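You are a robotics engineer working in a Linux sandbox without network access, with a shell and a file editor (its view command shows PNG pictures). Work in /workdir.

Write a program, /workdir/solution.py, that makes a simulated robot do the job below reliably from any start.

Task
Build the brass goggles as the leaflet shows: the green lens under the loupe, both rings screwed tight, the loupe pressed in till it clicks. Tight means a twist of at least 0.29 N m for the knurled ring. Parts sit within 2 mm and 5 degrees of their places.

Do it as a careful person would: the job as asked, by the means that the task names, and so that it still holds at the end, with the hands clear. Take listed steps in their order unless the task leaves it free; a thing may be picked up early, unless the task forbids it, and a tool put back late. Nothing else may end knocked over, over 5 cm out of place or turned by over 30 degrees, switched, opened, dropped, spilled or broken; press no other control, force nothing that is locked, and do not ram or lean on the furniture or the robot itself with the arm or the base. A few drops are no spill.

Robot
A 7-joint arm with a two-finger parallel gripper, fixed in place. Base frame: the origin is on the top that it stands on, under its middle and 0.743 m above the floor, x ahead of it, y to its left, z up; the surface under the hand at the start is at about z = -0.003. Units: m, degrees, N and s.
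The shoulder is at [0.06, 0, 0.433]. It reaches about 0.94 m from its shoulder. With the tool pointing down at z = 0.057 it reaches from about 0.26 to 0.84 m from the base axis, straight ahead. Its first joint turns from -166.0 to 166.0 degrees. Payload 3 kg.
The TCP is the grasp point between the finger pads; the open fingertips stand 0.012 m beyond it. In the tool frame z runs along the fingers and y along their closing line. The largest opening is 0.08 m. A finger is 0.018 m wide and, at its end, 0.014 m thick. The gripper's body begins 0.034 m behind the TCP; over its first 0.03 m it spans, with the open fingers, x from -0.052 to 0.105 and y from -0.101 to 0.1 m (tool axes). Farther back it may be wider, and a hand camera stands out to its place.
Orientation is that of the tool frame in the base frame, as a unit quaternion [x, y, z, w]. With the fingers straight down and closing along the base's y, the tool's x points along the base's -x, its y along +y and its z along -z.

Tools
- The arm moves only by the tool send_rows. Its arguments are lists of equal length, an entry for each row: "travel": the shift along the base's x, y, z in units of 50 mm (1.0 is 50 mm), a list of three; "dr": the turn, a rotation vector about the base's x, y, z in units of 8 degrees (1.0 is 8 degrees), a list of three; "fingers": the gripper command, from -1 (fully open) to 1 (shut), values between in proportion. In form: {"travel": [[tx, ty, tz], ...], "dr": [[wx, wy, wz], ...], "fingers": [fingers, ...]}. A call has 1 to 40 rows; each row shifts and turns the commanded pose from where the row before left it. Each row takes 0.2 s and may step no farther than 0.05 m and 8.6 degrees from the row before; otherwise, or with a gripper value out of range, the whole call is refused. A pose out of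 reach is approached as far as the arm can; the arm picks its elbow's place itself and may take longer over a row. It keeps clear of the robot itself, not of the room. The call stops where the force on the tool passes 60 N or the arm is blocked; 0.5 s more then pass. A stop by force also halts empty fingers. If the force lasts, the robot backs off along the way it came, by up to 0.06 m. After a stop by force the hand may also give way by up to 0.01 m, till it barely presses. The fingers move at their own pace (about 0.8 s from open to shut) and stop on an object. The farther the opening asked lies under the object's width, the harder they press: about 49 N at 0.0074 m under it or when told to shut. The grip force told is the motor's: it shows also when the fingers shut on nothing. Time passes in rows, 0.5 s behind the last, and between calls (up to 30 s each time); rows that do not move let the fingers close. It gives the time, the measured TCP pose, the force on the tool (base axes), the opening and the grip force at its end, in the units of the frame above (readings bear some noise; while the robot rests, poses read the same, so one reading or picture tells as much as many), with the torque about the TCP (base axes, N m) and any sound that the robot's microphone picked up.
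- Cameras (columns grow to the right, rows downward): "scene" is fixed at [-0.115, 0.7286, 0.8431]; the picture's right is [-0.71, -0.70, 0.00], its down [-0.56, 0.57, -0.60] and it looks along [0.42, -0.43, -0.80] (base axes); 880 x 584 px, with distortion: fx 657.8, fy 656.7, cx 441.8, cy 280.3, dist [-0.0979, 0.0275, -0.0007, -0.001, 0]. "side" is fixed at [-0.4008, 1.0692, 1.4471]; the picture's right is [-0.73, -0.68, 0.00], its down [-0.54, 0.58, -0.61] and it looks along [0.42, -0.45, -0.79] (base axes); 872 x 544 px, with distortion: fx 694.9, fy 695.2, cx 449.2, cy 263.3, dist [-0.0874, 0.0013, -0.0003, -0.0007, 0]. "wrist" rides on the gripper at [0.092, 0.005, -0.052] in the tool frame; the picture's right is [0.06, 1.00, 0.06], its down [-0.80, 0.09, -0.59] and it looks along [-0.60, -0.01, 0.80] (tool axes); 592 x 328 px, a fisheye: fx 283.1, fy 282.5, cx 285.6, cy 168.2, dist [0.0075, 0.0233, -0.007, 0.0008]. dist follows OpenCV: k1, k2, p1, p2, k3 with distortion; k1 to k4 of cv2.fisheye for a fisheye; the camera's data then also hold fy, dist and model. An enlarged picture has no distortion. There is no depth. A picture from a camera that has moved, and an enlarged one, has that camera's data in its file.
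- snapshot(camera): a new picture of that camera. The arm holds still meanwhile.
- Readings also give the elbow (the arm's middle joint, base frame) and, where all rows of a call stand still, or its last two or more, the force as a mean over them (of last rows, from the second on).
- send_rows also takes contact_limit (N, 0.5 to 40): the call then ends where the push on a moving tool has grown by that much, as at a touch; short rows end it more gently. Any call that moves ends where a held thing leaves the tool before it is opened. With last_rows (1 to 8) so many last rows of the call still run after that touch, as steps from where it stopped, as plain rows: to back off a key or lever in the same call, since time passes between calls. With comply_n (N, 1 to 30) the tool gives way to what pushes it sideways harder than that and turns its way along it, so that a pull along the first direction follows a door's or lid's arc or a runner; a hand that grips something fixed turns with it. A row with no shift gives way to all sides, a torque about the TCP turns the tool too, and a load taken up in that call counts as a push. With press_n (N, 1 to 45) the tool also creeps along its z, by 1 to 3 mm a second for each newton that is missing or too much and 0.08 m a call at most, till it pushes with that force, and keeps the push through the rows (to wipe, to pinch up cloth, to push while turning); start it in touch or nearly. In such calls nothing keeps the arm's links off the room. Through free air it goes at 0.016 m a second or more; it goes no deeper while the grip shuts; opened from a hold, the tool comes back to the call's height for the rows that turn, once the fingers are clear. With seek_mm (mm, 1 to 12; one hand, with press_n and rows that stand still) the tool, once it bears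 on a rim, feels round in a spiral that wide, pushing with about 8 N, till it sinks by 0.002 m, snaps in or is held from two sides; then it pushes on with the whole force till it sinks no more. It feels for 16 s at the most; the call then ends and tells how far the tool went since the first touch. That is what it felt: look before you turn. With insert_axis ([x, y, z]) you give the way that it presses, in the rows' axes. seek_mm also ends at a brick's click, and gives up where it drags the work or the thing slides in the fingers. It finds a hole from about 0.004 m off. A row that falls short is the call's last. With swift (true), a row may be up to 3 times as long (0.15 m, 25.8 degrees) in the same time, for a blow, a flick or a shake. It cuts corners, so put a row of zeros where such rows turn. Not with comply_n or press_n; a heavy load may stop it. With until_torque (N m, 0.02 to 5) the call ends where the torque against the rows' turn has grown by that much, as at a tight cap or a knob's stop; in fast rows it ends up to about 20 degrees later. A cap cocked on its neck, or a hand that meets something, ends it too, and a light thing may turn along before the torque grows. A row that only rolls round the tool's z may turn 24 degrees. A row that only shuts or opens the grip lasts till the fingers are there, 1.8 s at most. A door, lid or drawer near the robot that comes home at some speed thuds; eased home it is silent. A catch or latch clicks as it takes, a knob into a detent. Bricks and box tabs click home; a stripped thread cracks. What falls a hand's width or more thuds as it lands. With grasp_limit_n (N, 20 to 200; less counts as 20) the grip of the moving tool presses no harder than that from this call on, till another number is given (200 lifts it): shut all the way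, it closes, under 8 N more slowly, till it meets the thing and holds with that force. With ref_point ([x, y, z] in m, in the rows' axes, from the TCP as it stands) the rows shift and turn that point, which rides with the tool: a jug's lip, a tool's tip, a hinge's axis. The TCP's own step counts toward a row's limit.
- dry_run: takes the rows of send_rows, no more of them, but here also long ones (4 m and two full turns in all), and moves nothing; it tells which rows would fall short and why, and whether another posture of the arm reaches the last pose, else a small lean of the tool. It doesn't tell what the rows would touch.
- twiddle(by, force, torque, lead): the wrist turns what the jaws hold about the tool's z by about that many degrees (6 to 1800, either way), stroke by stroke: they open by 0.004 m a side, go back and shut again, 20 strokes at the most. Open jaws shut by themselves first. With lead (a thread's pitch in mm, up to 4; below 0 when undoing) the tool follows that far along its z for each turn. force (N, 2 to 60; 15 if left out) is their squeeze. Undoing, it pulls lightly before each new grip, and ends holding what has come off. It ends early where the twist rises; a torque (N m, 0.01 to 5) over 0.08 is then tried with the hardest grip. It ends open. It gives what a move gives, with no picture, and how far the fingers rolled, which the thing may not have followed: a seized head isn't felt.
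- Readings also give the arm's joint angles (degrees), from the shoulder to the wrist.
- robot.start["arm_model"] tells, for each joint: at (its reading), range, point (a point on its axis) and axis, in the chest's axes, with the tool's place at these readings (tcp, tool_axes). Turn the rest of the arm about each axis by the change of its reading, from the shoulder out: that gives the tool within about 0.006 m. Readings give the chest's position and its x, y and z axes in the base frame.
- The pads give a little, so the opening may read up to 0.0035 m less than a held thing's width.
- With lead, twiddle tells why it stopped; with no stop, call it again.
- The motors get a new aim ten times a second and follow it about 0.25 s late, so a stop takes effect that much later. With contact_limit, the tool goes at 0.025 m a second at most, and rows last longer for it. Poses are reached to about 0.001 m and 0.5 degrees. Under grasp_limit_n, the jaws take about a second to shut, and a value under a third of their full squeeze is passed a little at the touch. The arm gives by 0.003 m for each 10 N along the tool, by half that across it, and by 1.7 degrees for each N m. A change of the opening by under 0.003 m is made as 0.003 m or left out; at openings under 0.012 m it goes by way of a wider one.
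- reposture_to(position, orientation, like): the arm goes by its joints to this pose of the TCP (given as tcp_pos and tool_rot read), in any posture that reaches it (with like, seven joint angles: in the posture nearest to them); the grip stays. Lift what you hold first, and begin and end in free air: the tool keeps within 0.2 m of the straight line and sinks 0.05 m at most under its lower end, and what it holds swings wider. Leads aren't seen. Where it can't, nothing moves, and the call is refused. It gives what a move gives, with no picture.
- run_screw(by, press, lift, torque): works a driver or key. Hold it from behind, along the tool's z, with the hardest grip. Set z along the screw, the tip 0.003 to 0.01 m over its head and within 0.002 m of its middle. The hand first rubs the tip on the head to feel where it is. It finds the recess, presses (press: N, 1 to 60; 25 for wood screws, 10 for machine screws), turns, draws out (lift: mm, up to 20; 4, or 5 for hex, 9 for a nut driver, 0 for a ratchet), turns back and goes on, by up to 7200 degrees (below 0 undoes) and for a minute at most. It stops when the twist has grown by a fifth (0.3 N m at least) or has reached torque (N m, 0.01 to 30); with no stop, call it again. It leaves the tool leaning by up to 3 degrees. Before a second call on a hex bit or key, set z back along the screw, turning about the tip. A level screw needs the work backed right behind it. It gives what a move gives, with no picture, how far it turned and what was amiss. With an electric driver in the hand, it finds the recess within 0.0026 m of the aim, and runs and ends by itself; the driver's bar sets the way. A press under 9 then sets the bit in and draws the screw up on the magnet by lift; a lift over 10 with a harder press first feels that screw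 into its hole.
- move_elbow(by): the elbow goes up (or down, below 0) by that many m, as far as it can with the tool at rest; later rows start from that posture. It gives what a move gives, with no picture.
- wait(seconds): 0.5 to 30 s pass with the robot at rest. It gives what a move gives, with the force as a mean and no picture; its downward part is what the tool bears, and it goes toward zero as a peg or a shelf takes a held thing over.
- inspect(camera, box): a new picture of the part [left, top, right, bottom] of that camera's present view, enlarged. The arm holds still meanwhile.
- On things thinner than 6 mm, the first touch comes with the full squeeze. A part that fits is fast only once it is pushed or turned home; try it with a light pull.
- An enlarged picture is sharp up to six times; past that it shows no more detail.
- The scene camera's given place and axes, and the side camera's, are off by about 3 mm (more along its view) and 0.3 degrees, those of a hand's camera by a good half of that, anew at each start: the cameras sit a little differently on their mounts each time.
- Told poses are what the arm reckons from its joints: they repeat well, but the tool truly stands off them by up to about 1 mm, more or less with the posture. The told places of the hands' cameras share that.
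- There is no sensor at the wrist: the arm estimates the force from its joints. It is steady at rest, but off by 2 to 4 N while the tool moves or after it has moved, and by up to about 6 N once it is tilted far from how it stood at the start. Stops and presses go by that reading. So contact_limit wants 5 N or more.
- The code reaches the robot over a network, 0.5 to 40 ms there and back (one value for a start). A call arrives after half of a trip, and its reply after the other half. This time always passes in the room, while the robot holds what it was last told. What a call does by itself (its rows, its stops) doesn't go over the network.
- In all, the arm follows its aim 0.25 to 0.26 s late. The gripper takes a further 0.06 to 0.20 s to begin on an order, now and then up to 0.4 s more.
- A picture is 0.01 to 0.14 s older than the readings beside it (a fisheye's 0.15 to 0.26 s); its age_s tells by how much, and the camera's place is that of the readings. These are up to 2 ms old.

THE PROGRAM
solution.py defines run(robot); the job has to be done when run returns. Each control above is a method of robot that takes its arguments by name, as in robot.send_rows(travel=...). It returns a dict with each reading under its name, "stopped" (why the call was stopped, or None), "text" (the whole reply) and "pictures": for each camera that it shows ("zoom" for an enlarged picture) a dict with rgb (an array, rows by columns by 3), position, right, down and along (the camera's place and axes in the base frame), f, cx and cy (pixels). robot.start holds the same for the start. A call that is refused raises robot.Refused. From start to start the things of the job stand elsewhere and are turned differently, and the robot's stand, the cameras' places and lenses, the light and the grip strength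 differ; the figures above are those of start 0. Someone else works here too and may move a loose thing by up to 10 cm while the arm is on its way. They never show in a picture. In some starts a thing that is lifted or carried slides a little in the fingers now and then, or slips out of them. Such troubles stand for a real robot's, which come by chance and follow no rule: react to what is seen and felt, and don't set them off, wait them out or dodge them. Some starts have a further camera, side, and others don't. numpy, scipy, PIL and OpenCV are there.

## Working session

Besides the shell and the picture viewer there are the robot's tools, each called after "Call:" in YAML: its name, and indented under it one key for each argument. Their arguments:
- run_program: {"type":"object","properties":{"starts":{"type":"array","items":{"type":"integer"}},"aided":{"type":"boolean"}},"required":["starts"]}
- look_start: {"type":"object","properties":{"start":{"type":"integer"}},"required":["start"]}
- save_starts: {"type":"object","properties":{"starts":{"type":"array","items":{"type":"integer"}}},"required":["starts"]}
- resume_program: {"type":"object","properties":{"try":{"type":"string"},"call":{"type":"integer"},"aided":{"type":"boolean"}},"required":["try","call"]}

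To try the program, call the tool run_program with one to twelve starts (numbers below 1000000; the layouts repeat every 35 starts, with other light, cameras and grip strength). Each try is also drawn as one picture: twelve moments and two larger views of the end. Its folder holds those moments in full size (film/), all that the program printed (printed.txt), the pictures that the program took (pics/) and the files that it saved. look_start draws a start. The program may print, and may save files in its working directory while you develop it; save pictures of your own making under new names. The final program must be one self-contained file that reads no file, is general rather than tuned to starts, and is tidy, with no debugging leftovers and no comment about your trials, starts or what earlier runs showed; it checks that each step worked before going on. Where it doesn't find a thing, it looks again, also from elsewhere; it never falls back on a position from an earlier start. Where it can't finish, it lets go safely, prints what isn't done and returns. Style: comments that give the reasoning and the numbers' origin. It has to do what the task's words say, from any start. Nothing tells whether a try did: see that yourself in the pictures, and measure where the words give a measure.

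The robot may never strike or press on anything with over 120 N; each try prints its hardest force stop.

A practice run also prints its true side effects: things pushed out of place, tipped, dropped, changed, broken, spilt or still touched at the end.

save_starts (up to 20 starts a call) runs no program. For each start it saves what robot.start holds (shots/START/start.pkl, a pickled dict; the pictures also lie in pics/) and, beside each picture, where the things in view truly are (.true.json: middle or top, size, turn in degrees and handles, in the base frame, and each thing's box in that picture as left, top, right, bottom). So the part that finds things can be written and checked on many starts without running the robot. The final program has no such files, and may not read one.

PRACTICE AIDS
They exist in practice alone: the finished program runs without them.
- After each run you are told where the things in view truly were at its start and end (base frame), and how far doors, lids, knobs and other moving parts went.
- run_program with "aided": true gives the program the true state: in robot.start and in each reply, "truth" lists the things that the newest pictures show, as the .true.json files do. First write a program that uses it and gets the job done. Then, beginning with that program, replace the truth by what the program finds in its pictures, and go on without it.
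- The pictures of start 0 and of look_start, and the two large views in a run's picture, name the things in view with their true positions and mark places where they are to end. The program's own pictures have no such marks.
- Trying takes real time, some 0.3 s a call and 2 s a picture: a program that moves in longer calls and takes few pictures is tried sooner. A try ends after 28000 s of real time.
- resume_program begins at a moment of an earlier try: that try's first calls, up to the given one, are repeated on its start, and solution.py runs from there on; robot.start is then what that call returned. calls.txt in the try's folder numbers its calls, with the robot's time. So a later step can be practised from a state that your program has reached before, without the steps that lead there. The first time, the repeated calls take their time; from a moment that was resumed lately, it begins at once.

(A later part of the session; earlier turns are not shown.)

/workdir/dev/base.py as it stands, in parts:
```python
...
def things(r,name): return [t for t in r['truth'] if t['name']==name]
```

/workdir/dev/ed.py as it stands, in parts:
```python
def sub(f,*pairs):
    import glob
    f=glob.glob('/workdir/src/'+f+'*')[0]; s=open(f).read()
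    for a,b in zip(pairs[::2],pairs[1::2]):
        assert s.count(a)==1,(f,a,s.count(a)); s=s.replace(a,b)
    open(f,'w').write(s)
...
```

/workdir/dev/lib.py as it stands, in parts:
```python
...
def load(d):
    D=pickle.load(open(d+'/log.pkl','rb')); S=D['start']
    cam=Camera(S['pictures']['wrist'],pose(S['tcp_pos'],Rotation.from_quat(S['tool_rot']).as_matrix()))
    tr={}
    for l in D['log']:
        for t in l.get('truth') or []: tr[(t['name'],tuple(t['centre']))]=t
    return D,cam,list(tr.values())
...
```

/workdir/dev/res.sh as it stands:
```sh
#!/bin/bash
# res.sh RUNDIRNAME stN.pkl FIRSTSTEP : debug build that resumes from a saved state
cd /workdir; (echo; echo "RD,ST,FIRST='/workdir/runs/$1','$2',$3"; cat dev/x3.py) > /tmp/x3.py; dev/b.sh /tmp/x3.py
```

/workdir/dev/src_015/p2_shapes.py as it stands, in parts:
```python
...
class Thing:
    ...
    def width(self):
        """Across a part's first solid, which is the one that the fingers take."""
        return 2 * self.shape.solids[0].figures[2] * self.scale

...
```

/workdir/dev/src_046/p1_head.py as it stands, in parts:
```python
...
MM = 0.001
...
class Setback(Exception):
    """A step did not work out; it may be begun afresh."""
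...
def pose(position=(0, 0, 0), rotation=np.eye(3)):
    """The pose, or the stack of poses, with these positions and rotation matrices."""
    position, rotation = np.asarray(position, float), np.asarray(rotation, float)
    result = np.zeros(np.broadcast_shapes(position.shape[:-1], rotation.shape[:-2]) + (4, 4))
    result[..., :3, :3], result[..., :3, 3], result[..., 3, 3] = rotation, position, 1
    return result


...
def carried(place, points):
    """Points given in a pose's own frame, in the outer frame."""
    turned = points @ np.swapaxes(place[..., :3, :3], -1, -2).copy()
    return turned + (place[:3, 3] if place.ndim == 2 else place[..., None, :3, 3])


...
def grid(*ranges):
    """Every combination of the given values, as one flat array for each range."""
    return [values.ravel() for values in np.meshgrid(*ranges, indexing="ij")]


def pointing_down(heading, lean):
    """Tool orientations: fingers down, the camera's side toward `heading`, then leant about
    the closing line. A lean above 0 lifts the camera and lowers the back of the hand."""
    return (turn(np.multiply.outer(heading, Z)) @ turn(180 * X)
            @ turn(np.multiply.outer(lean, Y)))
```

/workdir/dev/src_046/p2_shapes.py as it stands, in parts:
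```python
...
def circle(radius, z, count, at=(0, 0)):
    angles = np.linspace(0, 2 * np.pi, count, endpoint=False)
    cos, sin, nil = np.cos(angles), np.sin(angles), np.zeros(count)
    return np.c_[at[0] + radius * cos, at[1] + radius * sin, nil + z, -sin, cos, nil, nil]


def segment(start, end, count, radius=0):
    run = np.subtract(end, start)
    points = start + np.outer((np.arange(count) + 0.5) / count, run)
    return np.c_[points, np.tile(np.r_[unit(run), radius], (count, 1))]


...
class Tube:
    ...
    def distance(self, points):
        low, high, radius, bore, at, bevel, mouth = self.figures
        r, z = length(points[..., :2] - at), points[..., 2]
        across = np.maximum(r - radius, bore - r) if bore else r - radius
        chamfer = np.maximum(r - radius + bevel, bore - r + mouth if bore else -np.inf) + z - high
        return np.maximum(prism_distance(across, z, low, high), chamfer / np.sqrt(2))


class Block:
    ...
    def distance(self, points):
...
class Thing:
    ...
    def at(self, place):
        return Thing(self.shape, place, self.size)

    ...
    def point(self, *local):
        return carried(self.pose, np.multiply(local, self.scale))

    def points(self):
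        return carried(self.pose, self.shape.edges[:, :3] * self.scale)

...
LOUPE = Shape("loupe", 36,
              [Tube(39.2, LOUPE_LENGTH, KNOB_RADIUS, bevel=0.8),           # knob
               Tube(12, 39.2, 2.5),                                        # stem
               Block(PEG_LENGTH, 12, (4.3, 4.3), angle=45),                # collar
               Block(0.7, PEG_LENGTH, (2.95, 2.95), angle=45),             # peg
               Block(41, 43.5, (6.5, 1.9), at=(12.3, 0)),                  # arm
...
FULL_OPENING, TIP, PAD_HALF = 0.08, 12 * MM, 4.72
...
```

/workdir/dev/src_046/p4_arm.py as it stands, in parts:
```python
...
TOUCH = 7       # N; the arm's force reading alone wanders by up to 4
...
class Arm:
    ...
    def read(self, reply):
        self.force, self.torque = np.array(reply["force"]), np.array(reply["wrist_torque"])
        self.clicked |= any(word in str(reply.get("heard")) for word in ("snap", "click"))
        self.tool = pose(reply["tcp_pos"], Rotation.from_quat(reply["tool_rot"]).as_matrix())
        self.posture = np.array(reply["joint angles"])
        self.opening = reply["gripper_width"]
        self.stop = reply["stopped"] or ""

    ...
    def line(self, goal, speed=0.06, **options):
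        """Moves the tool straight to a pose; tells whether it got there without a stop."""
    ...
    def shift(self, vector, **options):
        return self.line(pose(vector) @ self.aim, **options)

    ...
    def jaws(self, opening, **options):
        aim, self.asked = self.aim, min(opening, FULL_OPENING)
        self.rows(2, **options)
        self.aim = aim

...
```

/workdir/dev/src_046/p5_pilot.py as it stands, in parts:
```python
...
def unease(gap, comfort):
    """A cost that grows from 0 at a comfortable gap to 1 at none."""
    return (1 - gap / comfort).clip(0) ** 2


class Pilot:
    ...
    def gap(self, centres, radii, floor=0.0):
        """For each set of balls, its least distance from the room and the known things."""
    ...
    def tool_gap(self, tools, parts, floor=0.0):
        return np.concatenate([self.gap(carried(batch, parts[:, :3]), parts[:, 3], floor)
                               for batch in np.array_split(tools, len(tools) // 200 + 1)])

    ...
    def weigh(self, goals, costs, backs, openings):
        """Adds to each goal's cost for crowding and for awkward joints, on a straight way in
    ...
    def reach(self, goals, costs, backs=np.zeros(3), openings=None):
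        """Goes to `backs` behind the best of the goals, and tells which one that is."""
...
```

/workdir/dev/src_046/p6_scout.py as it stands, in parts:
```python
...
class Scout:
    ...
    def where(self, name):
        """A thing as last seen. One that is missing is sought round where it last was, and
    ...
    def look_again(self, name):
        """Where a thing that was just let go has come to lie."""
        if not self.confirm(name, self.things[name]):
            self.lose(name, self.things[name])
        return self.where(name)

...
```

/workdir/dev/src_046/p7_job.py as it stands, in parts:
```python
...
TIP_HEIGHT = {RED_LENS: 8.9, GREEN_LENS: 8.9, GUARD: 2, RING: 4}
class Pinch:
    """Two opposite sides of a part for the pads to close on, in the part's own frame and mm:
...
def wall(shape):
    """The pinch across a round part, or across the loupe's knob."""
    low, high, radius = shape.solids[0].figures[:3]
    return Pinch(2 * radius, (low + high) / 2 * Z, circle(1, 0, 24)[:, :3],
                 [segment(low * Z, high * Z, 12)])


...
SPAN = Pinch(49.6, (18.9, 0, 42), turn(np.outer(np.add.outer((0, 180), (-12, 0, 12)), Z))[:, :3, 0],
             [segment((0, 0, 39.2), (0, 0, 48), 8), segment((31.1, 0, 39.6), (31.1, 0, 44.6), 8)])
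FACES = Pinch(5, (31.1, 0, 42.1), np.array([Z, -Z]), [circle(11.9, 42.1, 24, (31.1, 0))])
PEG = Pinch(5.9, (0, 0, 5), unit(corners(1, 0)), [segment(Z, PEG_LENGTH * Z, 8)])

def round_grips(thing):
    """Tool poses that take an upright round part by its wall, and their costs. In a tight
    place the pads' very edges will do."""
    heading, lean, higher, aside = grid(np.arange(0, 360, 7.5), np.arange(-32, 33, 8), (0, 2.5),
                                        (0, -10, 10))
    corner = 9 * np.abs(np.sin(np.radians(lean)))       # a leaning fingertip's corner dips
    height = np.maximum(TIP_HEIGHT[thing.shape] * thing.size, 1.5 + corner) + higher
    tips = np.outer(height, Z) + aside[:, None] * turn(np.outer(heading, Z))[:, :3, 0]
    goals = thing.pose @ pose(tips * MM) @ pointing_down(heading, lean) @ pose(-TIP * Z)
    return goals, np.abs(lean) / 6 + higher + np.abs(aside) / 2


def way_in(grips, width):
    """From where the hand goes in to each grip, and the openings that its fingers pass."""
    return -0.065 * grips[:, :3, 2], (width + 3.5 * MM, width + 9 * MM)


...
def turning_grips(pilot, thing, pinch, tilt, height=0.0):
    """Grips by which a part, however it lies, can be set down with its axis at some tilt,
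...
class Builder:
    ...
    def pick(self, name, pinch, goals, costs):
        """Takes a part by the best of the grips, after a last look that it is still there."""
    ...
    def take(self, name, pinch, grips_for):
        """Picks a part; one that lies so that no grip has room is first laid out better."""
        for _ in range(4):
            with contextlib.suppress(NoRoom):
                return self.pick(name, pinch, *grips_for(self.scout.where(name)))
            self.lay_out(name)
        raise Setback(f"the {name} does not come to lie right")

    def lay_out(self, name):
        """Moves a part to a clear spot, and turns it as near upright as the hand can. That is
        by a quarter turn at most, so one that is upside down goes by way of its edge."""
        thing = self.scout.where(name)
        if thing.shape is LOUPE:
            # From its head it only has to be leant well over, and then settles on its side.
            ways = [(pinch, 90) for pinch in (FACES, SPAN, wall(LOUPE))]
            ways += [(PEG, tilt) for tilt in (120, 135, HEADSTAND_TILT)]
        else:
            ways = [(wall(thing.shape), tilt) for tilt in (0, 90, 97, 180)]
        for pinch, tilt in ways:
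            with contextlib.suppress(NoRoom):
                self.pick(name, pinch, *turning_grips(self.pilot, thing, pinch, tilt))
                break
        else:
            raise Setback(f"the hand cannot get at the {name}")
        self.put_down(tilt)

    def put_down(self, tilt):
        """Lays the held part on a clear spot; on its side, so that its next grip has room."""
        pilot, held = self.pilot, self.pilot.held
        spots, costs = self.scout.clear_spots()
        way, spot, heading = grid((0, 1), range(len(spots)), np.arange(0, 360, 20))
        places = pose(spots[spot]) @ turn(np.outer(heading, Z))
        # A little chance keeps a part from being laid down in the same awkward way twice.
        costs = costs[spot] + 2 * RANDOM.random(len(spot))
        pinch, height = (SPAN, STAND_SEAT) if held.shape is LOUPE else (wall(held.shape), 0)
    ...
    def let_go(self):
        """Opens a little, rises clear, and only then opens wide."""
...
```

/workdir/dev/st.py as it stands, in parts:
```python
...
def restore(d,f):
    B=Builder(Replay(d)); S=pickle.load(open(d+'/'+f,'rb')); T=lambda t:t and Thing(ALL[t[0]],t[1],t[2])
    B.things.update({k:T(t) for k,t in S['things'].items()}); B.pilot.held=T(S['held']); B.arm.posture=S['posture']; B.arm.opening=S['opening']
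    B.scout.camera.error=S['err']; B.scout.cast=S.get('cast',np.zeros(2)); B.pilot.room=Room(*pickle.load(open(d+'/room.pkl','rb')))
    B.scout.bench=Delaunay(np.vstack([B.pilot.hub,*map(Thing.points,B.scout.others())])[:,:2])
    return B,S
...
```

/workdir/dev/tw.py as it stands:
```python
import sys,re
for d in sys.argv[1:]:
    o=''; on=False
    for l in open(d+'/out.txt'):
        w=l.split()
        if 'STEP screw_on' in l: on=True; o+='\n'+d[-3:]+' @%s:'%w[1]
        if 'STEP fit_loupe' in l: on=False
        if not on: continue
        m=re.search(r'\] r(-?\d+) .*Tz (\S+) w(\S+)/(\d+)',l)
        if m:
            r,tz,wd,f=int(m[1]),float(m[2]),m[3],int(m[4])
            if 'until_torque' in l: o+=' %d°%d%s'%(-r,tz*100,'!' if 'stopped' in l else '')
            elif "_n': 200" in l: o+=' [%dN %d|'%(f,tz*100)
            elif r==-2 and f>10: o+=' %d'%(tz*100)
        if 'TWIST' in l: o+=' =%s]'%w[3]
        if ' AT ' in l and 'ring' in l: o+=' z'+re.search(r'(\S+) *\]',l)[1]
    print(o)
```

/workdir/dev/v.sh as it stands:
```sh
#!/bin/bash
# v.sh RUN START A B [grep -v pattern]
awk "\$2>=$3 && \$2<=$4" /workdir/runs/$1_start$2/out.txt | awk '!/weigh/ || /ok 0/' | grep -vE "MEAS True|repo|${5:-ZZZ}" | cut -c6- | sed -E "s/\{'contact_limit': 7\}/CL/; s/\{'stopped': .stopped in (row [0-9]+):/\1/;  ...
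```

View /workdir/runs/046_start335/film.png

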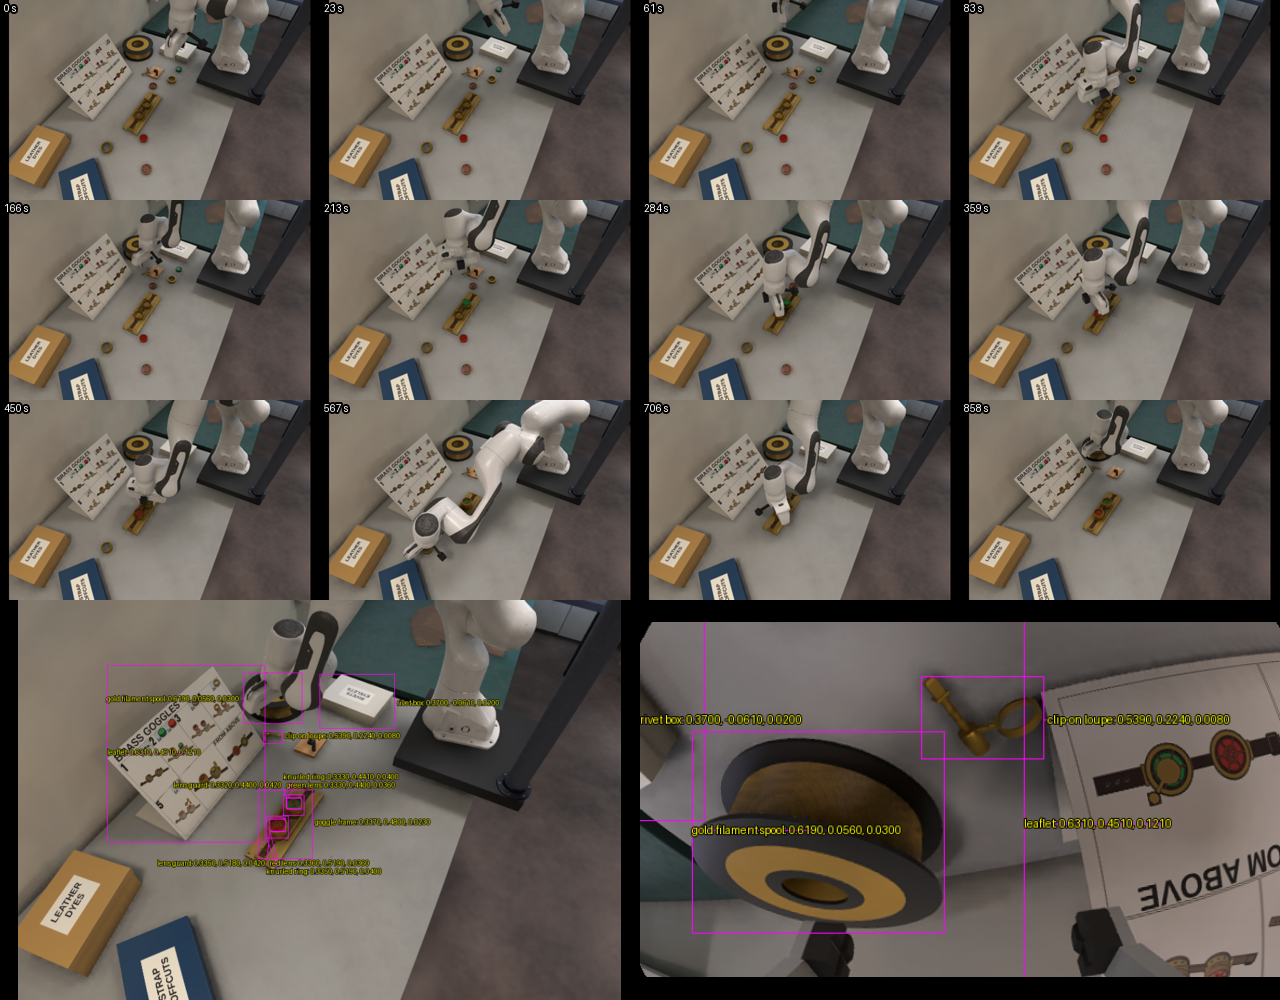

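```bash
cd /workdir && cat src/p2_shapes.py | sed -n 1,221p; cat > dev/y5.py <<'E'
exec(open('/workdir/dev/st.py').read())
B,S=restore('runs/046_start335','sb449.pkl'); P=B.pilot; t=B.things['loupe']
STEM=Pinch(5,(0,0,28),circle(1,0,24)[:,:3],[segment(20*Z,36*Z,8)])
for nm,p,tilt in (('FACES',FACES,90),('SPAN',SPAN,90),('knob',wall(LOUPE),90),('PEG',PEG,90),('STEM',STEM,90)):
    g,c=turning_grips(P,t,p,tilt); w=P.weigh(g,c,*way_in(g,p.width(t)))[0]
    print(nm,len(g)-1,np.isfinite(w).sum(),w.min(),'centre',t.point(*p.centre)/MM,'room dist',P.room.distance(t.point(*p.centre)[None])/MM, 'hand gap',(P.tool_gap(g[1:],P.hand).max()/MM if len(g)>1 else None))
R=P.room; ij=((t.middle-R.corner)/R.CELL)[:2].round().astype(int); h=R.heights[ij[0]-40:ij[0]+40,ij[1]-40:ij[1]+40]
im=cv2.resize(cv2.applyColorMap((np.sqrt((h-R.level).clip(0)/.35)*255).clip(0,255).astype(np.uint8),cv2.COLORMAP_TURBO),None,fx=8,fy=8,interpolation=0)
for th in B.things.values():
    for p in ((th.points()-R.corner)/R.CELL)[:,:2]-ij+40.5: cv2.circle(im,(int(p[1]*8),int(p[0]*8)),1,(255,255,255),-1)
cl=pickle.load(open('runs/046_start335/room.pkl','rb'))[2]
for p in ((cl-R.corner)/R.CELL)[:,:2]-ij+40.5: cv2.circle(im,(int(p[1]*8),int(p[0]*8)),1,(0,0,0),-1)
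cv2.imwrite('my/r335.png',im)
E
python dev/y5.py
```

```text
# ---------------------------------------------------------------------------------------
# Shapes. Their figures are in mm, measured in enlarged pictures, for a kit of size 1; all
# the pieces of one kit share a size, which is read off the goggle frame.
# ---------------------------------------------------------------------------------------

# An edge is a list of samples (point, direction, radius). A radius other than 0 marks the
# flank of a rod, which shows that far to one side of its axis from wherever it is seen.

def circle(radius, z, count, at=(0, 0)):
    angles = np.linspace(0, 2 * np.pi, count, endpoint=False)
    cos, sin, nil = np.cos(angles), np.sin(angles), np.zeros(count)
    return np.c_[at[0] + radius * cos, at[1] + radius * sin, nil + z, -sin, cos, nil, nil]


def segment(start, end, count, radius=0):
    run = np.subtract(end, start)
    points = start + np.outer((np.arange(count) + 0.5) / count, run)
    return np.c_[points, np.tile(np.r_[unit(run), radius], (count, 1))]


def flanks(radius, low, high, count, at=(0, 0)):
    return np.vstack([segment((*at, low), (*at, high), count, side * radius) for side in (-1, 1)])


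def corners(half, z, at=(0, 0), angle=0):
    signs = np.array([(1, 1), (-1, 1), (-1, -1), (1, -1)])
    return carried(pose((*at, z)) @ turn(angle * Z), np.c_[signs * half, np.zeros(4)])


def rectangle(half, z, count, at=(0, 0), angle=0):
    ends = corners(half, z, at, angle)
    return np.vstack([segment(ends[k - 1], ends[k], count) for k in range(4)])


class Tube:
    """An upright cylinder, hollow if it has a bore; `bevel` and `mouth` chamfer its top."""

    def __init__(self, low, high, radius, bore=0, at=(0, 0), bevel=0, mouth=0):
        self.figures = low, high, radius, bore, at, bevel, mouth
        rims = {(radius, low), (radius, high - bevel), (radius - bevel, high)}
        if bore:
            rims |= {(bore, low), (bore, high - mouth), (bore + mouth, high)}
        self.edges = np.vstack([circle(r, z, int(8 + 2.5 * r), at) for r, z in sorted(rims)]
                               + [flanks(radius, low, high - bevel, int(high - low) + 1, at)])

    def distance(self, points):
        low, high, radius, bore, at, bevel, mouth = self.figures
        r, z = length(points[..., :2] - at), points[..., 2]
        across = np.maximum(r - radius, bore - r) if bore else r - radius
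        chamfer = np.maximum(r - radius + bevel, bore - r + mouth if bore else -np.inf) + z - high
        return np.maximum(prism_distance(across, z, low, high), chamfer / np.sqrt(2))


class Block:
    """An upright box, turned by `angle`; with a hole it is a square socket."""

    def __init__(self, low, high, half, at=(0, 0), angle=0, hole=0):
        self.figures = low, high, np.array(half), at, turn(angle * Z)[:2, :2], hole
        uprights = zip(corners(half, low, at, angle), corners(half, high, at, angle))
        count = int(min(6 + max(half), 30))
        edges = [rectangle(half, z, count, at, angle) for z in (low, high)]
        edges += [segment(*ends, int(min(high - low, 8)) + 1) for ends in uprights]
        self.edges = np.vstack(edges + [rectangle(hole, high, count, at, angle)] * bool(hole))

    def distance(self, points):
        low, high, half, at, axes, hole = self.figures
        local = np.abs((points[..., :2] - at) @ axes)
        across = prism_distance(local[..., 0] - half[0], local[..., 1], -half[1], half[1])
        if hole:
            across = np.maximum(across, hole - local.max(-1))
        return prism_distance(across, points[..., 2], low, high)


def prism_distance(across, z, low, high):
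    """Signed distance from a prism, given the signed distance from its footprint."""
    along = np.maximum(low - z, z - high)
    outside = np.hypot(np.maximum(across, 0), np.maximum(along, 0))
    return outside + np.minimum(np.maximum(across, along), 0)


class Shape:
    """Solids, a few bold edges by which to search for them, and the height of their middle."""

    def __init__(self, name, middle, solids, outline):
        self.name, self.middle, self.solids = name, middle, solids
        self.outline = np.vstack(outline)
        self.edges = np.vstack([solid.edges for solid in solids])
        self.extent = length(self.edges[:, :3] - middle * Z).max()
        lattice = middle * Z + self.extent * np.column_stack(grid(*[np.linspace(-1, 1, 25)] * 3))
        self.core = lattice[self.distance(lattice) < -0.7]      # points well inside

    def distance(self, points):
        return np.min([solid.distance(points) for solid in self.solids], 0)


class Thing:
    """A shape of some size at some pose."""

    def __init__(self, shape, place, size):
        self.shape, self.pose, self.size = shape, place, size
        self.scale = size * MM
        self.middle, self.extent = self.point(0, 0, shape.middle), shape.extent * self.scale

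    def at(self, place):
        return Thing(self.shape, place, self.size)

    @property
    def tilt(self):
        return angle_between(self.pose[:3, 2], Z)

    def flipped(self):
        return self.at(self.pose @ pose(2 * self.shape.middle * self.scale * Z) @ turn(180 * X))

    def point(self, *local):
        return carried(self.pose, np.multiply(local, self.scale))

    def points(self):
        return carried(self.pose, self.shape.edges[:, :3] * self.scale)

    def local(self, points):
        return carried(inverse(self.pose), points) / self.scale

    def distance(self, points):
        return self.scale * self.shape.distance(self.local(points))


def lens_shape(name):
    solids = [Tube(1, 16, 19, bore=16.4, bevel=1), Tube(0, 15.2, 16.4)]
    return Shape(name, 8, solids, [circle(18.7, 15.3, 24), flanks(19, 2, 14, 3)])


# The round parts stand on z = 0.
RED_LENS, GREEN_LENS = lens_shape("red lens"), lens_shape("green lens")
GUARD = Shape("lens guard", 5.5,
              [Tube(0, 11, 22.45, bore=19.45, bevel=0.6), Tube(8.5, 11, 9, bore=6.9)],
              [circle(22.3, 10.6, 20), circle(19.45, 11, 20), flanks(22.45, 1, 10, 2)])
SPOKES = np.vstack([segment(inner[:3], outer[:3], 5, side) for side in (-0.9, 0.9)
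                    for inner, outer in zip(circle(10, 10, 6), circle(18.5, 10, 6))])
RING = Shape("knurled ring", 9.5,
             [Tube(0, 17.5, 26, bore=23.6), Tube(16.5, 19, 25.25, bore=19.75)],
             [circle(25.6, 18.5, 20), circle(19.75, 19, 20), flanks(26, 2, 16, 3)])
ROUND = (RED_LENS, GREEN_LENS, GUARD, RING)

# The loupe stands on the tip of its square peg and holds its lens out along x.
# By itself it lies on its knob and on the rim of its lens, which is rolled to either side; or
# it stands on the same two with its peg in the air.
LOUPE_LENGTH, KNOB_RADIUS, PEG_LENGTH, LOUPE_ROLL, HEADSTAND_TILT = 57.5, 6.25, 10.5, 78, 161
LOUPE = Shape("loupe", 36,
              [Tube(39.2, LOUPE_LENGTH, KNOB_RADIUS, bevel=0.8),           # knob
               Tube(12, 39.2, 2.5),                                        # stem
               Block(PEG_LENGTH, 12, (4.3, 4.3), angle=45),                # collar
               Block(0.7, PEG_LENGTH, (2.95, 2.95), angle=45),             # peg
               Block(41, 43.5, (6.5, 1.9), at=(12.3, 0)),                  # arm
               Tube(39.6, 44.6, 12.9, bore=10.9, at=(31.1, 0))],           # rim of the lens
              [flanks(KNOB_RADIUS, 40, 57, 4), flanks(2.5, 13, 39, 4), flanks(3.2, 1, 10, 2)]
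              + [circle(5.6, z, 6) for z in (39.2, LOUPE_LENGTH)] + [circle(2.5, 0, 4)]
              + [circle(12.9, z, 10, at=(31.1, 0)) for z in (39.6, 44.6)])

# The frame lies in its jig, whose board is 12 thick; z = 0 is the bench, x runs along the strap.
CUPS = [(38, 0), (-38, 0)]       # the first is the one beside the loupe's socket
LEDGE, CUP_TOP, SOCKET_AT, SOCKET_TOP = 30, 38, (61.45, 23.45), 27.8
BOARD_HALF = (128, 41)
FRAME = Shape("goggle frame", 28,
              [Tube(17, CUP_TOP, 22.5, bore=19.3, at=cup, mouth=0.85) for cup in CUPS]
              + [Tube(17, LEDGE, 19.3, bore=16.8, at=cup) for cup in CUPS]
              + [Block(12.6, SOCKET_TOP, (6.1, 6.1), at=SOCKET_AT, hole=4)],
              [circle(radius, CUP_TOP, 16, cup) for cup in CUPS for radius in (19.8, 22.5)]
              + [rectangle(BOARD_HALF, 12, 5)]
              + [rectangle(half, SOCKET_TOP, 2, SOCKET_AT) for half in (3.4, 6.1)])
JIG = Shape("jig", 10, [Block(0, 12, BOARD_HALF), Block(12, 20, (48, 31)),      # board, rails,
                        Block(12, 20, (124, 15)), Block(12, 25, (68, 10))],     # strap, lugs
            [rectangle(BOARD_HALF, 12, 5)])

# The loupe's stand: a plate with a square socket in its middle and a post under the lens.
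STAND_HALF, STAND_SOCKET_TOP, POST_AT = (43.6, 33.7), 23.8, (-22, -22)
STAND = Shape("loupe stand", 20,
              [Block(0, 12.2, STAND_HALF), Block(12.2, STAND_SOCKET_TOP, (7.3, 7.3), hole=4.3),
               Tube(12.2, 52.1, 6, at=POST_AT)],
              [rectangle(STAND_HALF, 12.2, 5), rectangle(7.3, STAND_SOCKET_TOP, 3),
               circle(6, 52.1, 8, POST_AT), flanks(6, 14, 50, 4, POST_AT)])

# The raised plate that the robot is bolted to, in the base frame.
PLATE = Thing(Shape("plate", 51, [Block(0, 102, (173, 175))], [rectangle((173, 175), 102, 5)]),
              pose((-0.027, 0.044, 0)), 1)

# A finger's black pad about its own middle, which lies PAD_HALF beyond half the opening.
FULL_OPENING, TIP, PAD_HALF = 0.08, 12 * MM, 4.72
PAD = Shape("pad", 0, [Block(-5.6, 9.6, (8.85, PAD_HALF))], [rectangle((8.85, PAD_HALF), -5.6, 4)])


def balls(radius, xs, ys, zs):
    """Rows of (x, y, z, radius) on a lattice."""
    return np.column_stack(grid(xs, ys, zs, [radius])) * MM


def finger_balls(opening):
    """Balls that fill both fingers, in the tool frame: 18 wide and 14 thick along the pad,
    flaring to 21 by 27 at the root."""
    ys = opening / 2 / MM + np.linspace(0, 14, 5)
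    layers = [balls(0, np.linspace(-9, 9, 5), np.r_[ys, -ys], [12])]
    for z in np.linspace(9, -34, 10):
        flare = np.clip((-5 - z) / 25, 0, 1)
        ys = opening / 2 / MM + np.linspace(3, 11 + 13 * flare, 3)
        layers.append(balls(3, np.linspace(-1, 1, 3) * (6 + 1.5 * flare), np.r_[ys, -ys], [z]))
    return np.vstack(layers)


def hand_balls(camera):
    """Balls that fill the rest of the hand, given the camera's place in the tool frame."""
    x, y, z = camera / MM
    return np.vstack(
        [balls(8, [-11, 0, 11], np.linspace(-94, 94, 21), [-42]),       # body
         balls(23, [0], np.linspace(-80, 80, 11), [-64]),
         balls(30, [0], np.linspace(-75, 75, 9), [-92]),
         balls(8, [-45, -34], [-9, 9], [-56, -68, -80]),                # box on its back
         balls(19, [x - 1], [y - 7, y + 7], [z - 11]),                  # camera
         balls(27, [0], [-62, 62], [-130]),                             # handle and cable
         balls(50, [0], [0], np.linspace(-130, -280, 7))]               # wrist
        + [balls(9, [x - back], [y], [z - 12 - 0.45 * back]) for back in (24, 36, 48)])  # stalk

FACES 0 0 inf centre [549.537 237.767  10.799] room dist [0.361] hand gap None
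SPAN 0 0 inf centre [552.302 225.797   8.175] room dist [5.103] hand gap None
knob 0 0 inf centre [563.102 208.802   4.179] room dist [22.098] hand gap None
PEG 0 0 inf centre [519.677 198.489   3.712] room dist [40.169] hand gap None
STEM 38 0 inf centre [542.717 203.961   3.96 ] room dist [26.982] hand gap -12.0
```

View /workdir/my/r335.png

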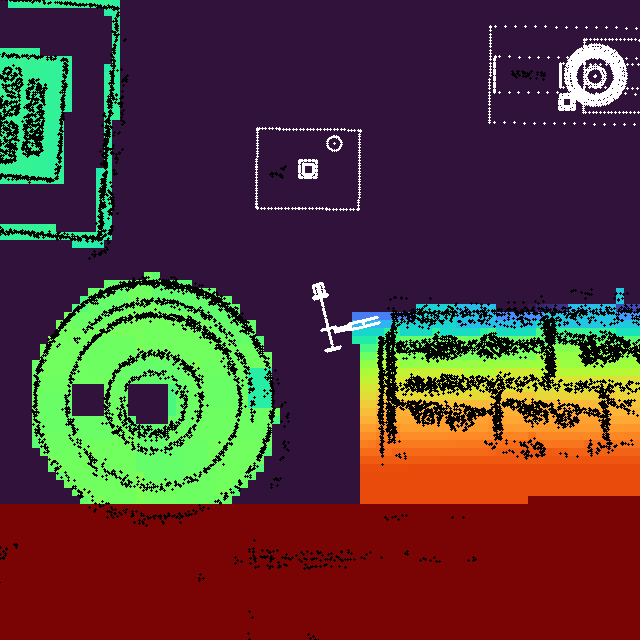

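```bash
cd /workdir && cat dev/x3.py dev/lib.py | head -40; python - <<'E'
exec(open('dev/ed.py').read())
sub('p7','''            with contextlib.suppress(NoRoom):
                self.pick(name, pinch, *turning_grips(self.pilot, thing, pinch, tilt))
                break
        else:
            raise Setback(f"the hand cannot get at the {name}")
        self.put_down(tilt)
''','''            with contextlib.suppress(NoRoom):
                self.pick(name, pinch, *turning_grips(self.pilot, thing, pinch, tilt))
            if self.pilot.held:
                return self.put_down(tilt)
        return self.drag(name)

    def drag(self, name):
        """Slides a part that is too hemmed in for a proper grip toward the open bench. Any bit
        of it between the fingertips will do for that, so the hand may stand as it fits."""
        arm, pilot, thing, opening = self.arm, self.pilot, self.things.pop(name), 0.025
        bits = carried(thing.pose, thing.shape.core * thing.scale)
        ways = circle(0.04, 0, 16)[:, :3]
        way = ways[sum(unease(pilot.gap(bits + share * ways[:, None], 0, -1), 0.06)
                       for share in (0.3, 0.6, 1)).argmin()]
        spots = np.unique((bits * (1, 1, 0) / 0.007).round(), axis=0) * 0.007
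        spot, heading, lean = grid(range(len(spots)), np.arange(0, 360, 15), (-30, -15, 0, 15, 30))
        height = thing.points()[:, 2].min() + lowest_tips(lean) * MM
        goals = pose(spots[spot] + np.outer(height, Z)) @ pointing_down(heading, lean)
        goals = goals @ pose(-TIP * Z)
        costs = np.where(pilot.tool_gap(pose(way) @ goals, pilot.hand) > 0, abs(lean) / 10, np.inf)
        self.things[name] = thing
        goal = goals[pilot.reach(goals, costs, 0.065 * Z, [opening])]
        arm.jaws(opening)
        if arm.line(goal, contact_limit=TOUCH):
            arm.jaws(0, grasp_limit_n=20)
            arm.shift(way, contact_limit=TOUCH)
            arm.jaws(opening)
            self.things[name] = thing.at(pose((arm.tool - goal)[:3, 3]) @ thing.pose)
        self.let_go()
        self.scout.look_again(name)
''',
'''def round_grips(thing):''','''def lowest_tips(lean):
    """How near the bench the fingertips' middle may come, in mm: a leaning tip's corner dips."""
    return 1.5 + 9 * np.abs(np.sin(np.radians(lean)))


def round_grips(thing):''',
'''    corner = 9 * np.abs(np.sin(np.radians(lean)))       # a leaning fingertip's corner dips
    height = np.maximum(TIP_HEIGHT[thing.shape] * thing.size, 1.5 + corner) + higher
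''','''    height = np.maximum(TIP_HEIGHT[thing.shape] * thing.size, lowest_tips(lean)) + higher
''')
E
grep -n "def grid" -A6 src/p1_head.py; dev/res.sh 046_start335 sb449.pkl 8
```

```text
# resume harness: RD, ST, FIRST are set by dev/res.sh
import pickle
_init=Builder.__init__
def _i(self,robot):
    old=pickle.load(open(RD+'/rec.pkl','rb'))['start']
    robot.start=dict(old,**{k:v for k,v in robot.start.items() if k not in('pictures','arm_model')})
    _init(self,robot)
    ALL={s.name:s for s in (FRAME,JIG,STAND,LOUPE,RING,GUARD,RED_LENS,GREEN_LENS)}
    S=pickle.load(open(RD+'/'+ST,'rb')); T=lambda t:t and Thing(ALL[t[0]],t[1],t[2])
    self.things.update({k:T(t) for k,t in S['things'].items()})
    self.scout.camera.error=S['err']; R=pickle.load(open(RD+'/room.pkl','rb')); self.pilot.room=Room(*R); self.scout.cloud=R[2]; self.scout.cast=S.get('cast',np.array([.056,.01]))
    import glob,os
    S0=pickle.load(open(RD+'/st%d.pkl'%sorted(int(os.path.basename(f)[2:-4]) for f in glob.glob(RD+'/st*.pkl'))[1],'rb'))
    self.scout.bench=Delaunay(np.vstack([self.pilot.hub,*[T(t).points() for t in S0['things'].values()]])[:,:2])
    for k,t in S0['things'].items():
        if k not in self.things: self.scout.last_seen[k]=T(t).at(pose(self.arm.tool[:3,3]-.02*Z))
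Builder.__init__=_i
_steps=Builder.steps
Builder.steps=lambda self:_steps(self)[FIRST:]
import sys,pickle,glob,time,json
sys.path.insert(0,'/workdir/dev'); from mont import mont
for _f in sorted(glob.glob('/workdir/src/p*.py')): exec(compile(open(_f).read(),_f,'exec'))
np.set_printoptions(suppress=True,precision=3,linewidth=170)
def load(d):
    D=pickle.load(open(d+'/log.pkl','rb')); S=D['start']
    cam=Camera(S['pictures']['wrist'],pose(S['tcp_pos'],Rotation.from_quat(S['tool_rot']).as_matrix()))
    tr={}
    for l in D['log']:
        for t in l.get('truth') or []: tr[(t['name'],tuple(t['centre']))]=t
    return D,cam,list(tr.values())
def mkview(cam,l): return View(cam,cam.straightened(l['pic']) if 'dist' in l['pic'] else l['pic'],l['w'])
def draw(view,things,others=()):
    im=view.rgb[:,:,::-1].astype(np.uint8).copy(); im[view.valid<.5]=im[view.valid<.5]*.7
    for t in things:
        for u in visible_edges(view,t,others)[2]: cv2.circle(im,(int(u[0]*16),int(u[1]*16)),14,(255,255,0),-1,cv2.LINE_AA,4)
    return im
85:def grid(*ranges):
86-    """Every combination of the given values, as one flat array for each range."""
87-    return [values.ravel() for values in np.meshgrid(*ranges, indexing="ij")]
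88-
89-
90-def pointing_down(heading, lean):
91-    """Tool orientations: fingers down, the camera's side toward `heading`, then leant about
```

Call:
resume_program:
  try: "046_start335"
  call: 449

```text
start 335: the program ran to its end; ended at 2096 s after 667 calls; force stops 0; side effects: none; picture: runs/047_start335/film.png
truly, at the start (base frame, m): red lens middle [0.255, 0.613, 0.005], turned 125.0 degrees; lens guard middle [0.172, 0.735, 0.003], turned -99.0 degrees; green lens middle [0.295, 0.1, 0.005], turned 98.0 degrees; lens guard middle [0.374, 0.296, 0.003], turned -159.0 degrees; knurled ring middle [0.383, 0.734, 0.007], turned -15.0 degrees; knurled ring middle [0.297, 0.204, 0.007], turned 85.0 degrees; clip-on loupe middle [0.471, 0.211, 0.007], turned 94.0 degrees; goggle frame middle [0.337, 0.48, 0.023], turned -91.0 degrees
truly, at the end (base frame, m): red lens middle [0.335, 0.519, 0.036], turned 105.0 degrees; lens guard middle [0.335, 0.518, 0.042], turned -166.0 degrees; green lens middle [0.333, 0.44, 0.036], turned -160.0 degrees; lens guard middle [0.333, 0.44, 0.042], turned -147.0 degrees; knurled ring middle [0.335, 0.519, 0.04], turned 38.0 degrees; knurled ring middle [0.333, 0.441, 0.04], turned -112.0 degrees; clip-on loupe middle [0.343, 0.431, 0.044], turned -92.0 degrees; goggle frame middle [0.337, 0.48, 0.023], turned -91.0 degrees; leaflet middle [0.631, 0.451, 0.121], turned -89.0 degrees
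The goggles are built.
```

```bash
cd /workdir; grep -E "STEP|SETBACK|BUG|TWIST|REFUSED" runs/047_start335/out.txt | cut -c6-90 | uniq | head -70; dev/v.sh 047 335 0 14; python dev/tw.py runs/047_start335 | cut -c1-900
```

```text
  1 STEP stand_loupe
  1 SETBACK the hand finds no room there
  1 STEP lay_out loupe
  1 SETBACK the hand finds no room there
 24 SETBACK the hand finds no room there
 24 STEP lay_out loupe
 24 SETBACK the hand finds no room there
 52 SETBACK the hand finds no room there
 52 STEP lay_out loupe
 52 SETBACK the hand finds no room there
 78 SETBACK the hand finds no room there
 78 STEP lay_out loupe
 78 SETBACK the hand finds no room there
109 SETBACK the loupe does not come to lie right
113 STEP stand_loupe
113 SETBACK the hand finds no room there
113 STEP lay_out loupe
113 SETBACK the hand finds no room there
142 SETBACK the hand finds no room there
142 STEP lay_out loupe
142 SETBACK the hand finds no room there
162 SETBACK the hand finds no room there
162 STEP lay_out loupe
172 STEP put_down 90
203 SETBACK the part slipped out of the fingers
207 STEP stand_loupe
259 STEP screw_on first ring 0
277 TWIST 0.87
286 STEP screw_on second ring 1
304 TWIST 0.61
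313 STEP fit_loupe
313 STEP stand_loupe
333 SETBACK the part slipped out of the fingers
337 STEP fit_loupe
356 STEP stand_loupe
367 SETBACK the hand finds no room there
373 STEP fit_loupe
395 STEP stand_loupe
395 SETBACK the hand finds no room there
395 STEP lay_out loupe
405 STEP put_down 90
444 SETBACK the part slipped out of the fingers
447 STEP fit_loupe
488 STEP stand_loupe
505 SETBACK the part slipped out of the fingers
508 STEP fit_loupe
552 STEP stand_loupe
552 SETBACK the hand finds no room there
552 STEP lay_out loupe
566 STEP put_down 90
666 STEP withdraw
 1 ROOM 0
 1 ROOM 15113
 1 STEP stand_loupe
 1 SETBACK the hand finds no room there
 1 STEP lay_out loupe
 1 SETBACK the hand finds no room there
 1 SETBACK the hand finds no room there
 1 SETBACK the hand finds no room there
 1 SETBACK the hand finds no room there
 1 SETBACK the hand finds no room there
 1 SETBACK the hand finds no room there
 5 jaws p [515.5 196.4 78.4] F [-1.3, -0.2, 0.4] w24.7/0 
 6 [ 0. -0. -65.] r0 CL p [515.2 197. 14.9] F [0.3, 0.0, 1.9] w24.7/0 row 6 TOUCH
 7 jaws p [515.1 197. 14.9] F [0.2, 0.0, 2.0] w24.7/0 
 8 [ 0. 0. 50.] r0 p [515.1 196.7 64.7] F [0.9, 0.9, -1.3] w24.7/0 
 9 jaws p [515.1 196.8 64.5] F [0.7, 1.1, -1.2] w79.8/0 

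335 @259: z-2.1 170°-15! [54N 3| 68 105 =0.87] z-0.2
335 @286: z-2.4 170°-14! [54N -5| 25 82 =0.61] z-0.9
```

```bash
cd /workdir && dev/v.sh 047 335 15 207 "no room|FIT|SEARCH|ROOM" | cut -c1-120 | head -60
```

```text
 24 STEP lay_out loupe
 30 jaws p [512.3 195.4 78.2] F [0.2, -0.9, 1.6] w25.1/0 
 31 [ 0. -0. -65.] r0 CL p [512.2 196.3 14.2] F [-0.1, -0.4, 0.3] w25.1/0 
 32 jaws {'grasp_limit_n': 20} p [512. 196.2 15. ] F [-0.9, -1.0, 2.7] w0.0/0 
 33 [-28.3 -28.3 0. ] r0 CL p [483.5 167.8 13.8] F [0.1, 1.1, -0.1] w0.0/0 
 34 jaws p [483.8 167.7 13.8] F [0.0, 1.3, -0.2] w25.1/0 
 35 jaws p [483.8 167.7 13.8] F [0.0, 1.1, -0.2] w25.1/0 
 36 [ 0. 0. 50.] r0 p [482.7 167.2 63.5] F [0.9, -0.1, -0.7] w25.1/0 
 37 jaws p [483.5 167.6 63.5] F [0.4, 0.0, -0.5] w79.8/0 
 52 MEAS False 0.06 loupe
 52 STEP lay_out loupe
 57 jaws p [519.5 197.9 78.1] F [-0.1, 0.2, 1.6] w24.7/0 
 58 [ -0. 0. -65.] r0 CL p [518.4 197.6 13.3] F [0.4, 0.9, 2.2] w24.7/0 
 59 jaws {'grasp_limit_n': 20} p [518.5 197.4 13.3] F [0.6, 0.4, 1.8] w14.1/17 
 60 [-28.3 -28.3 0. ] r0 CL p [490.6 168.7 13.3] F [0.3, 0.3, -0.9] w13.7/16 
 61 jaws p [490.6 168.7 13.2] F [0.1, 0.3, -0.7] w24.7/0 
 62 jaws p [490.6 168.7 13.3] F [0.1, 0.4, -1.0] w24.7/0 
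 63 [ 0. 0. 50.] r0 p [490.5 169.1 63.5] F [-0.7, -0.7, -1.4] w24.7/0 
 64 jaws p [490.4 169.2 63.6] F [-1.0, -0.7, -1.4] w79.4/0 
 78 weigh 14 ok 0
 78 STEP lay_out loupe
 78 weigh 52 ok 0
 78 weigh 43 ok 0
 78 weigh 15 ok 0
 83 jaws p [486.8 168.3 77.6] F [-0.3, -0.9, 0.1] w26.2/0 
 84 [ -0. -0. -65.] r0 CL p [486.8 168.2 13.1] F [0.3, 1.1, 1.4] w26.2/0 
 85 jaws {'grasp_limit_n': 20} p [486.8 168.8 12.3] F [0.1, 1.0, 0.1] w5.3/23 
 86 [37. 15.3 0. ] r0 CL p [524.2 184.1 12.4] F [-1.4, 0.5, -1.4] w5.3/23 
 87 jaws p [524.1 184.1 12.3] F [-1.0, 0.7, -1.5] w25.1/0 
 88 jaws p [524.1 184.1 12.4] F [-1.0, 0.8, -1.3] w25.1/0 
 89 [ 0. 0. 50.] r0 p [523.7 183.7 62.2] F [0.4, -0.6, -2.2] w25.1/0 
 90 jaws p [523.7 183.9 62.4] F [0.2, -0.5, -2.3] w80.2/0 
109 MEAS False 0.20 loupe
109 SETBACK the loupe does not come to lie right
111 jaws p [562.3 178.2 83.6] F [-0.2, -0.9, -0.7] w80.2/0 
112 [ 0. 0. 50.] r0 p [562.2 177.8 133.7] F [0.3, -1.8, -1.5] w80.2/0 
113 jaws p [562.3 178. 133.6] F [0.2, -1.6, -1.3] w80.2/0 
113 STEP stand_loupe
113 STEP lay_out loupe
113 weigh 50 ok 0
118 jaws p [533.5 190.2 77.7] F [1.0, -1.8, -0.2] w25.1/0 
119 [ -0. -0. -65.] r0 CL p [533.4 190.5 13.4] F [-0.1, 0.8, 0.7] w25.1/0 
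120 jaws {'grasp_limit_n': 20} p [533.2 190.6 13.5] F [-0.1, 0.5, 1.0] w4.9/23 
121 [-37. 15.3 0. ] r0 CL p [495.9 205.2 13.5] F [0.6, 0.1, -0.1] w4.9/23 
122 jaws p [496. 205.3 13.5] F [0.6, 0.2, -0.3] w25.1/0 
123 jaws p [496. 205.3 13.5] F [0.6, 0.3, -0.4] w25.1/0 
124 [ 0. 0. 50.] r0 p [496.4 206.2 63.3] F [0.5, -0.1, -2.2] w25.1/0 
125 jaws p [496.2 206.2 63.2] F [0.4, -0.2, -2.1] w79.8/0 
142 STEP lay_out loupe
142 weigh 26 ok 0
142 weigh 9 ok 0
144 jaws p [504.1 209.6 75.3] F [0.6, 0.0, -2.1] w24.7/0 
145 [ -0. -0. -65.] r0 CL p [504.2 210. 11.2] F [-0.2, 0.4, 0.4] w24.7/0 
146 jaws {'grasp_limit_n': 20} p [504.2 210.1 11.2] F [-0.3, 0.4, 0.5] w11.0/20 
147 [-28.3 -28.3 0. ] r0 CL p [475.1 181.9 10.6] F [-0.1, 0.8, 0.3] w11.0/20 
148 jaws p [475.4 181.8 10.6] F [-0.8, 0.5, 0.1] w25.1/0 
149 jaws p [475.4 181.8 10.6] F [-0.7, 0.7, 0.1] w25.1/0 
150 [ 0. 0. 50.] r0 p [475.3 181.5 61.1] F [0.5, 0.6, -1.3] w25.1/0 
151 jaws p [475.3 181.6 60.9] F [0.6, 0.6, -1.3] w79.4/0 
162 weigh 11 ok 0
```

```bash
cd /workdir && awk '$2>=313 && $2<=506' runs/047_start335/out.txt | grep -E "STEP|SETBACK|FIT.*loupe|_n': 200|left the tool|heard" | grep -v "no room" | cut -c6-165 | tr -s ' '
```

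```text
313 STEP fit_loupe
313 STEP stand_loupe
325 FIT#27 0.85 loupe [415.2 190.3 11.9] tilt6.7 yaw-135.8 d [0.1 0.8 1. ] r [ 0.3 -0.2 0.2] s1.030
329 send t1408 [0. 0. 0.] r0 {'grasp_limit_n': 200} p [409.6 183.4 64.5] F [-0.9, 0.3, 0.2] Tz -0.05 w12.2/54 
332 FIT#28 0.92 loupe [411.4 185.2 49.5] tilt6.6 yaw-135.9 d [-0.9 -1.6 -2. ] r [-0.3 0. -0.2] s1.030
333 repo t1413 p [408.3 281. 96.5] F [-1.6, -0.3, -0.6] Tz -0.06 w0.0/41 {'stopped': 'the held thing left the tool
333 SETBACK the part slipped out of the fingers
337 STEP fit_loupe
356 FIT#29 0.79 loupe [275.2 176.6 3.4] tilt89.0 yaw-19.9 d [ 0.6 -0.5 1.1] r [-3. -3.1 -0.7] s1.030
356 STEP stand_loupe
360 FIT#30 0.91 loupe [275. 176.6 2.5] tilt88.6 yaw-19.9 d [-0.2 0.1 -0.6] r [ 0.3 -0.4 0.1] s1.030
364 send t1461 [0. 0. 0.] r0 {'grasp_limit_n': 200} p [307.6 217.7 19.1] F [-0.7, -0.6, -0.5] Tz -0.07 w49.8/53 
367 FIT#31 0.89 loupe [274.1 176.8 43.8] tilt89.3 yaw-20.5 d [-0.4 0.5 0.7] r [-3.4 -7.4 -0.9] s1.030
373 STEP fit_loupe
395 FIT#32 0.79 loupe [274.8 175.9 3.5] tilt89.8 yaw-21.3 d [ 0.2 -0.4 0.8] r [-1.4 -2. -0.8] s1.030
395 STEP stand_loupe
395 STEP lay_out loupe
398 FIT#33 0.80 loupe [275.2 175.6 2.8] tilt90.0 yaw-21.4 d [ 0.4 -0.3 -0.7] r [-0.1 0. -0.1] s1.030
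402 send t1526 [0. 0. 0.] r0 {'grasp_limit_n': 200} p [325.1 202.7 20.9] F [1.0, -0.3, 0.2] Tz -0.03 w4.2/54 
405 FIT#34 0.70 loupe [275.4 175.6 43.5] tilt89.4 yaw-21.4 d [-0.5 0.1 0.2] r [1.1 1.2 0. ] s1.030
405 STEP put_down 90
411 FIT#35 0.65 loupe [188. 376.2 27.3] tilt89.9 yaw49.9 d [-0.3 -0.1 0.1] r [ 1.2 -1.1 -0. ] s1.030
429 FIT#36 0.79 loupe [188.2 376. 3.7] tilt89.6 yaw50.1 d [-0.2 0. 0.1] r [0.4 0.1 0.1] s1.030
434 FIT#37 0.86 loupe [188. 376.1 1.6] tilt89.4 yaw49.9 d [-0.2 0.1 -1.9] r [-0.3 0.6 -0.2] s1.030
438 send t1580 [0. 0. 0.] r0 {'grasp_limit_n': 200} p [162.9 422. 11.9] F [-0.9, -0.8, 4.8] Tz -0.02 w49.8/54 
441 FIT#38 0.77 loupe [188.1 376.1 41.3] tilt90.6 yaw50.0 d [-0. 0.2 -1. ] r [-1.7 0.2 0. ] s1.030
444 repo t1589 p [394.4 228.6 109.3] F [-0.4, 0.7, 0.8] Tz 0.12 w0.0/41 {'stopped': 'the held thing left the tool
444 SETBACK the part slipped out of the fingers
447 STEP fit_loupe
470 FIT#39 0.09 loupe [419.3 204. 59.6] tilt25.3 yaw116.9 d [ 0.6 0.3 -6.5] r [ -4.9 -16. -10.6] s1.030
470 FIT#40 0.22 loupe [481.6 189.2 33.7] tilt116.6 yaw75.4 d [ 4.7 3.7 -9.3] r [ 7. -0.6 5.4] s1.030
470 FIT#41 0.21 loupe [485. 226.6 28. ] tilt116.1 yaw-93.6 d [-0.2 -1. -2.1] r [-0.5 0.5 0.5] s1.030
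479 FIT#42 0.16 loupe [410.7 195.9 -13.2] tilt7.3 yaw126.7 d [-8.7 6.9 -4.2] r [ 1.2 1.3 -3.3] s1.030
479 FIT#43 0.20 loupe [400.6 204. 67.6] tilt164.8 yaw-47.9 d [-0.1 0.4 5.1] r [ 1. 11. -4.8] s1.030
488 FIT#44 0.81 loupe [362.3 372.8 19.2] tilt106.0 yaw-143.9 d [-0.5 -0.4 0.9] r [-1.4 2. 0.1] s1.030
488 STEP stand_loupe
494 FIT#45 0.83 loupe [362.1 372.4 19.6] tilt106.2 yaw-143.9 d [-0.2 -0.3 0.3] r [ 0.3 -0.1 0. ] s1.030
498 send t1739 [0. 0. 0.] r0 {'grasp_limit_n': 200} p [375.3 320.7 17.9] F [-1.3, -1.5, 0.6] Tz -0.12 w50.2/53 
501 FIT#46 0.86 loupe [361.7 371.8 57.9] tilt106.3 yaw-144.5 d [ 0.1 -0.9 -2. ] r [ 0.4 -0.3 -0.8] s1.030
505 repo t1750 p [418.1 173.7 109.8] F [-0.4, 0.6, -0.3] Tz -0.01 w0.0/39 {'stopped': 'the held thing left the tool
505 SETBACK the part slipped out of the fingers
```

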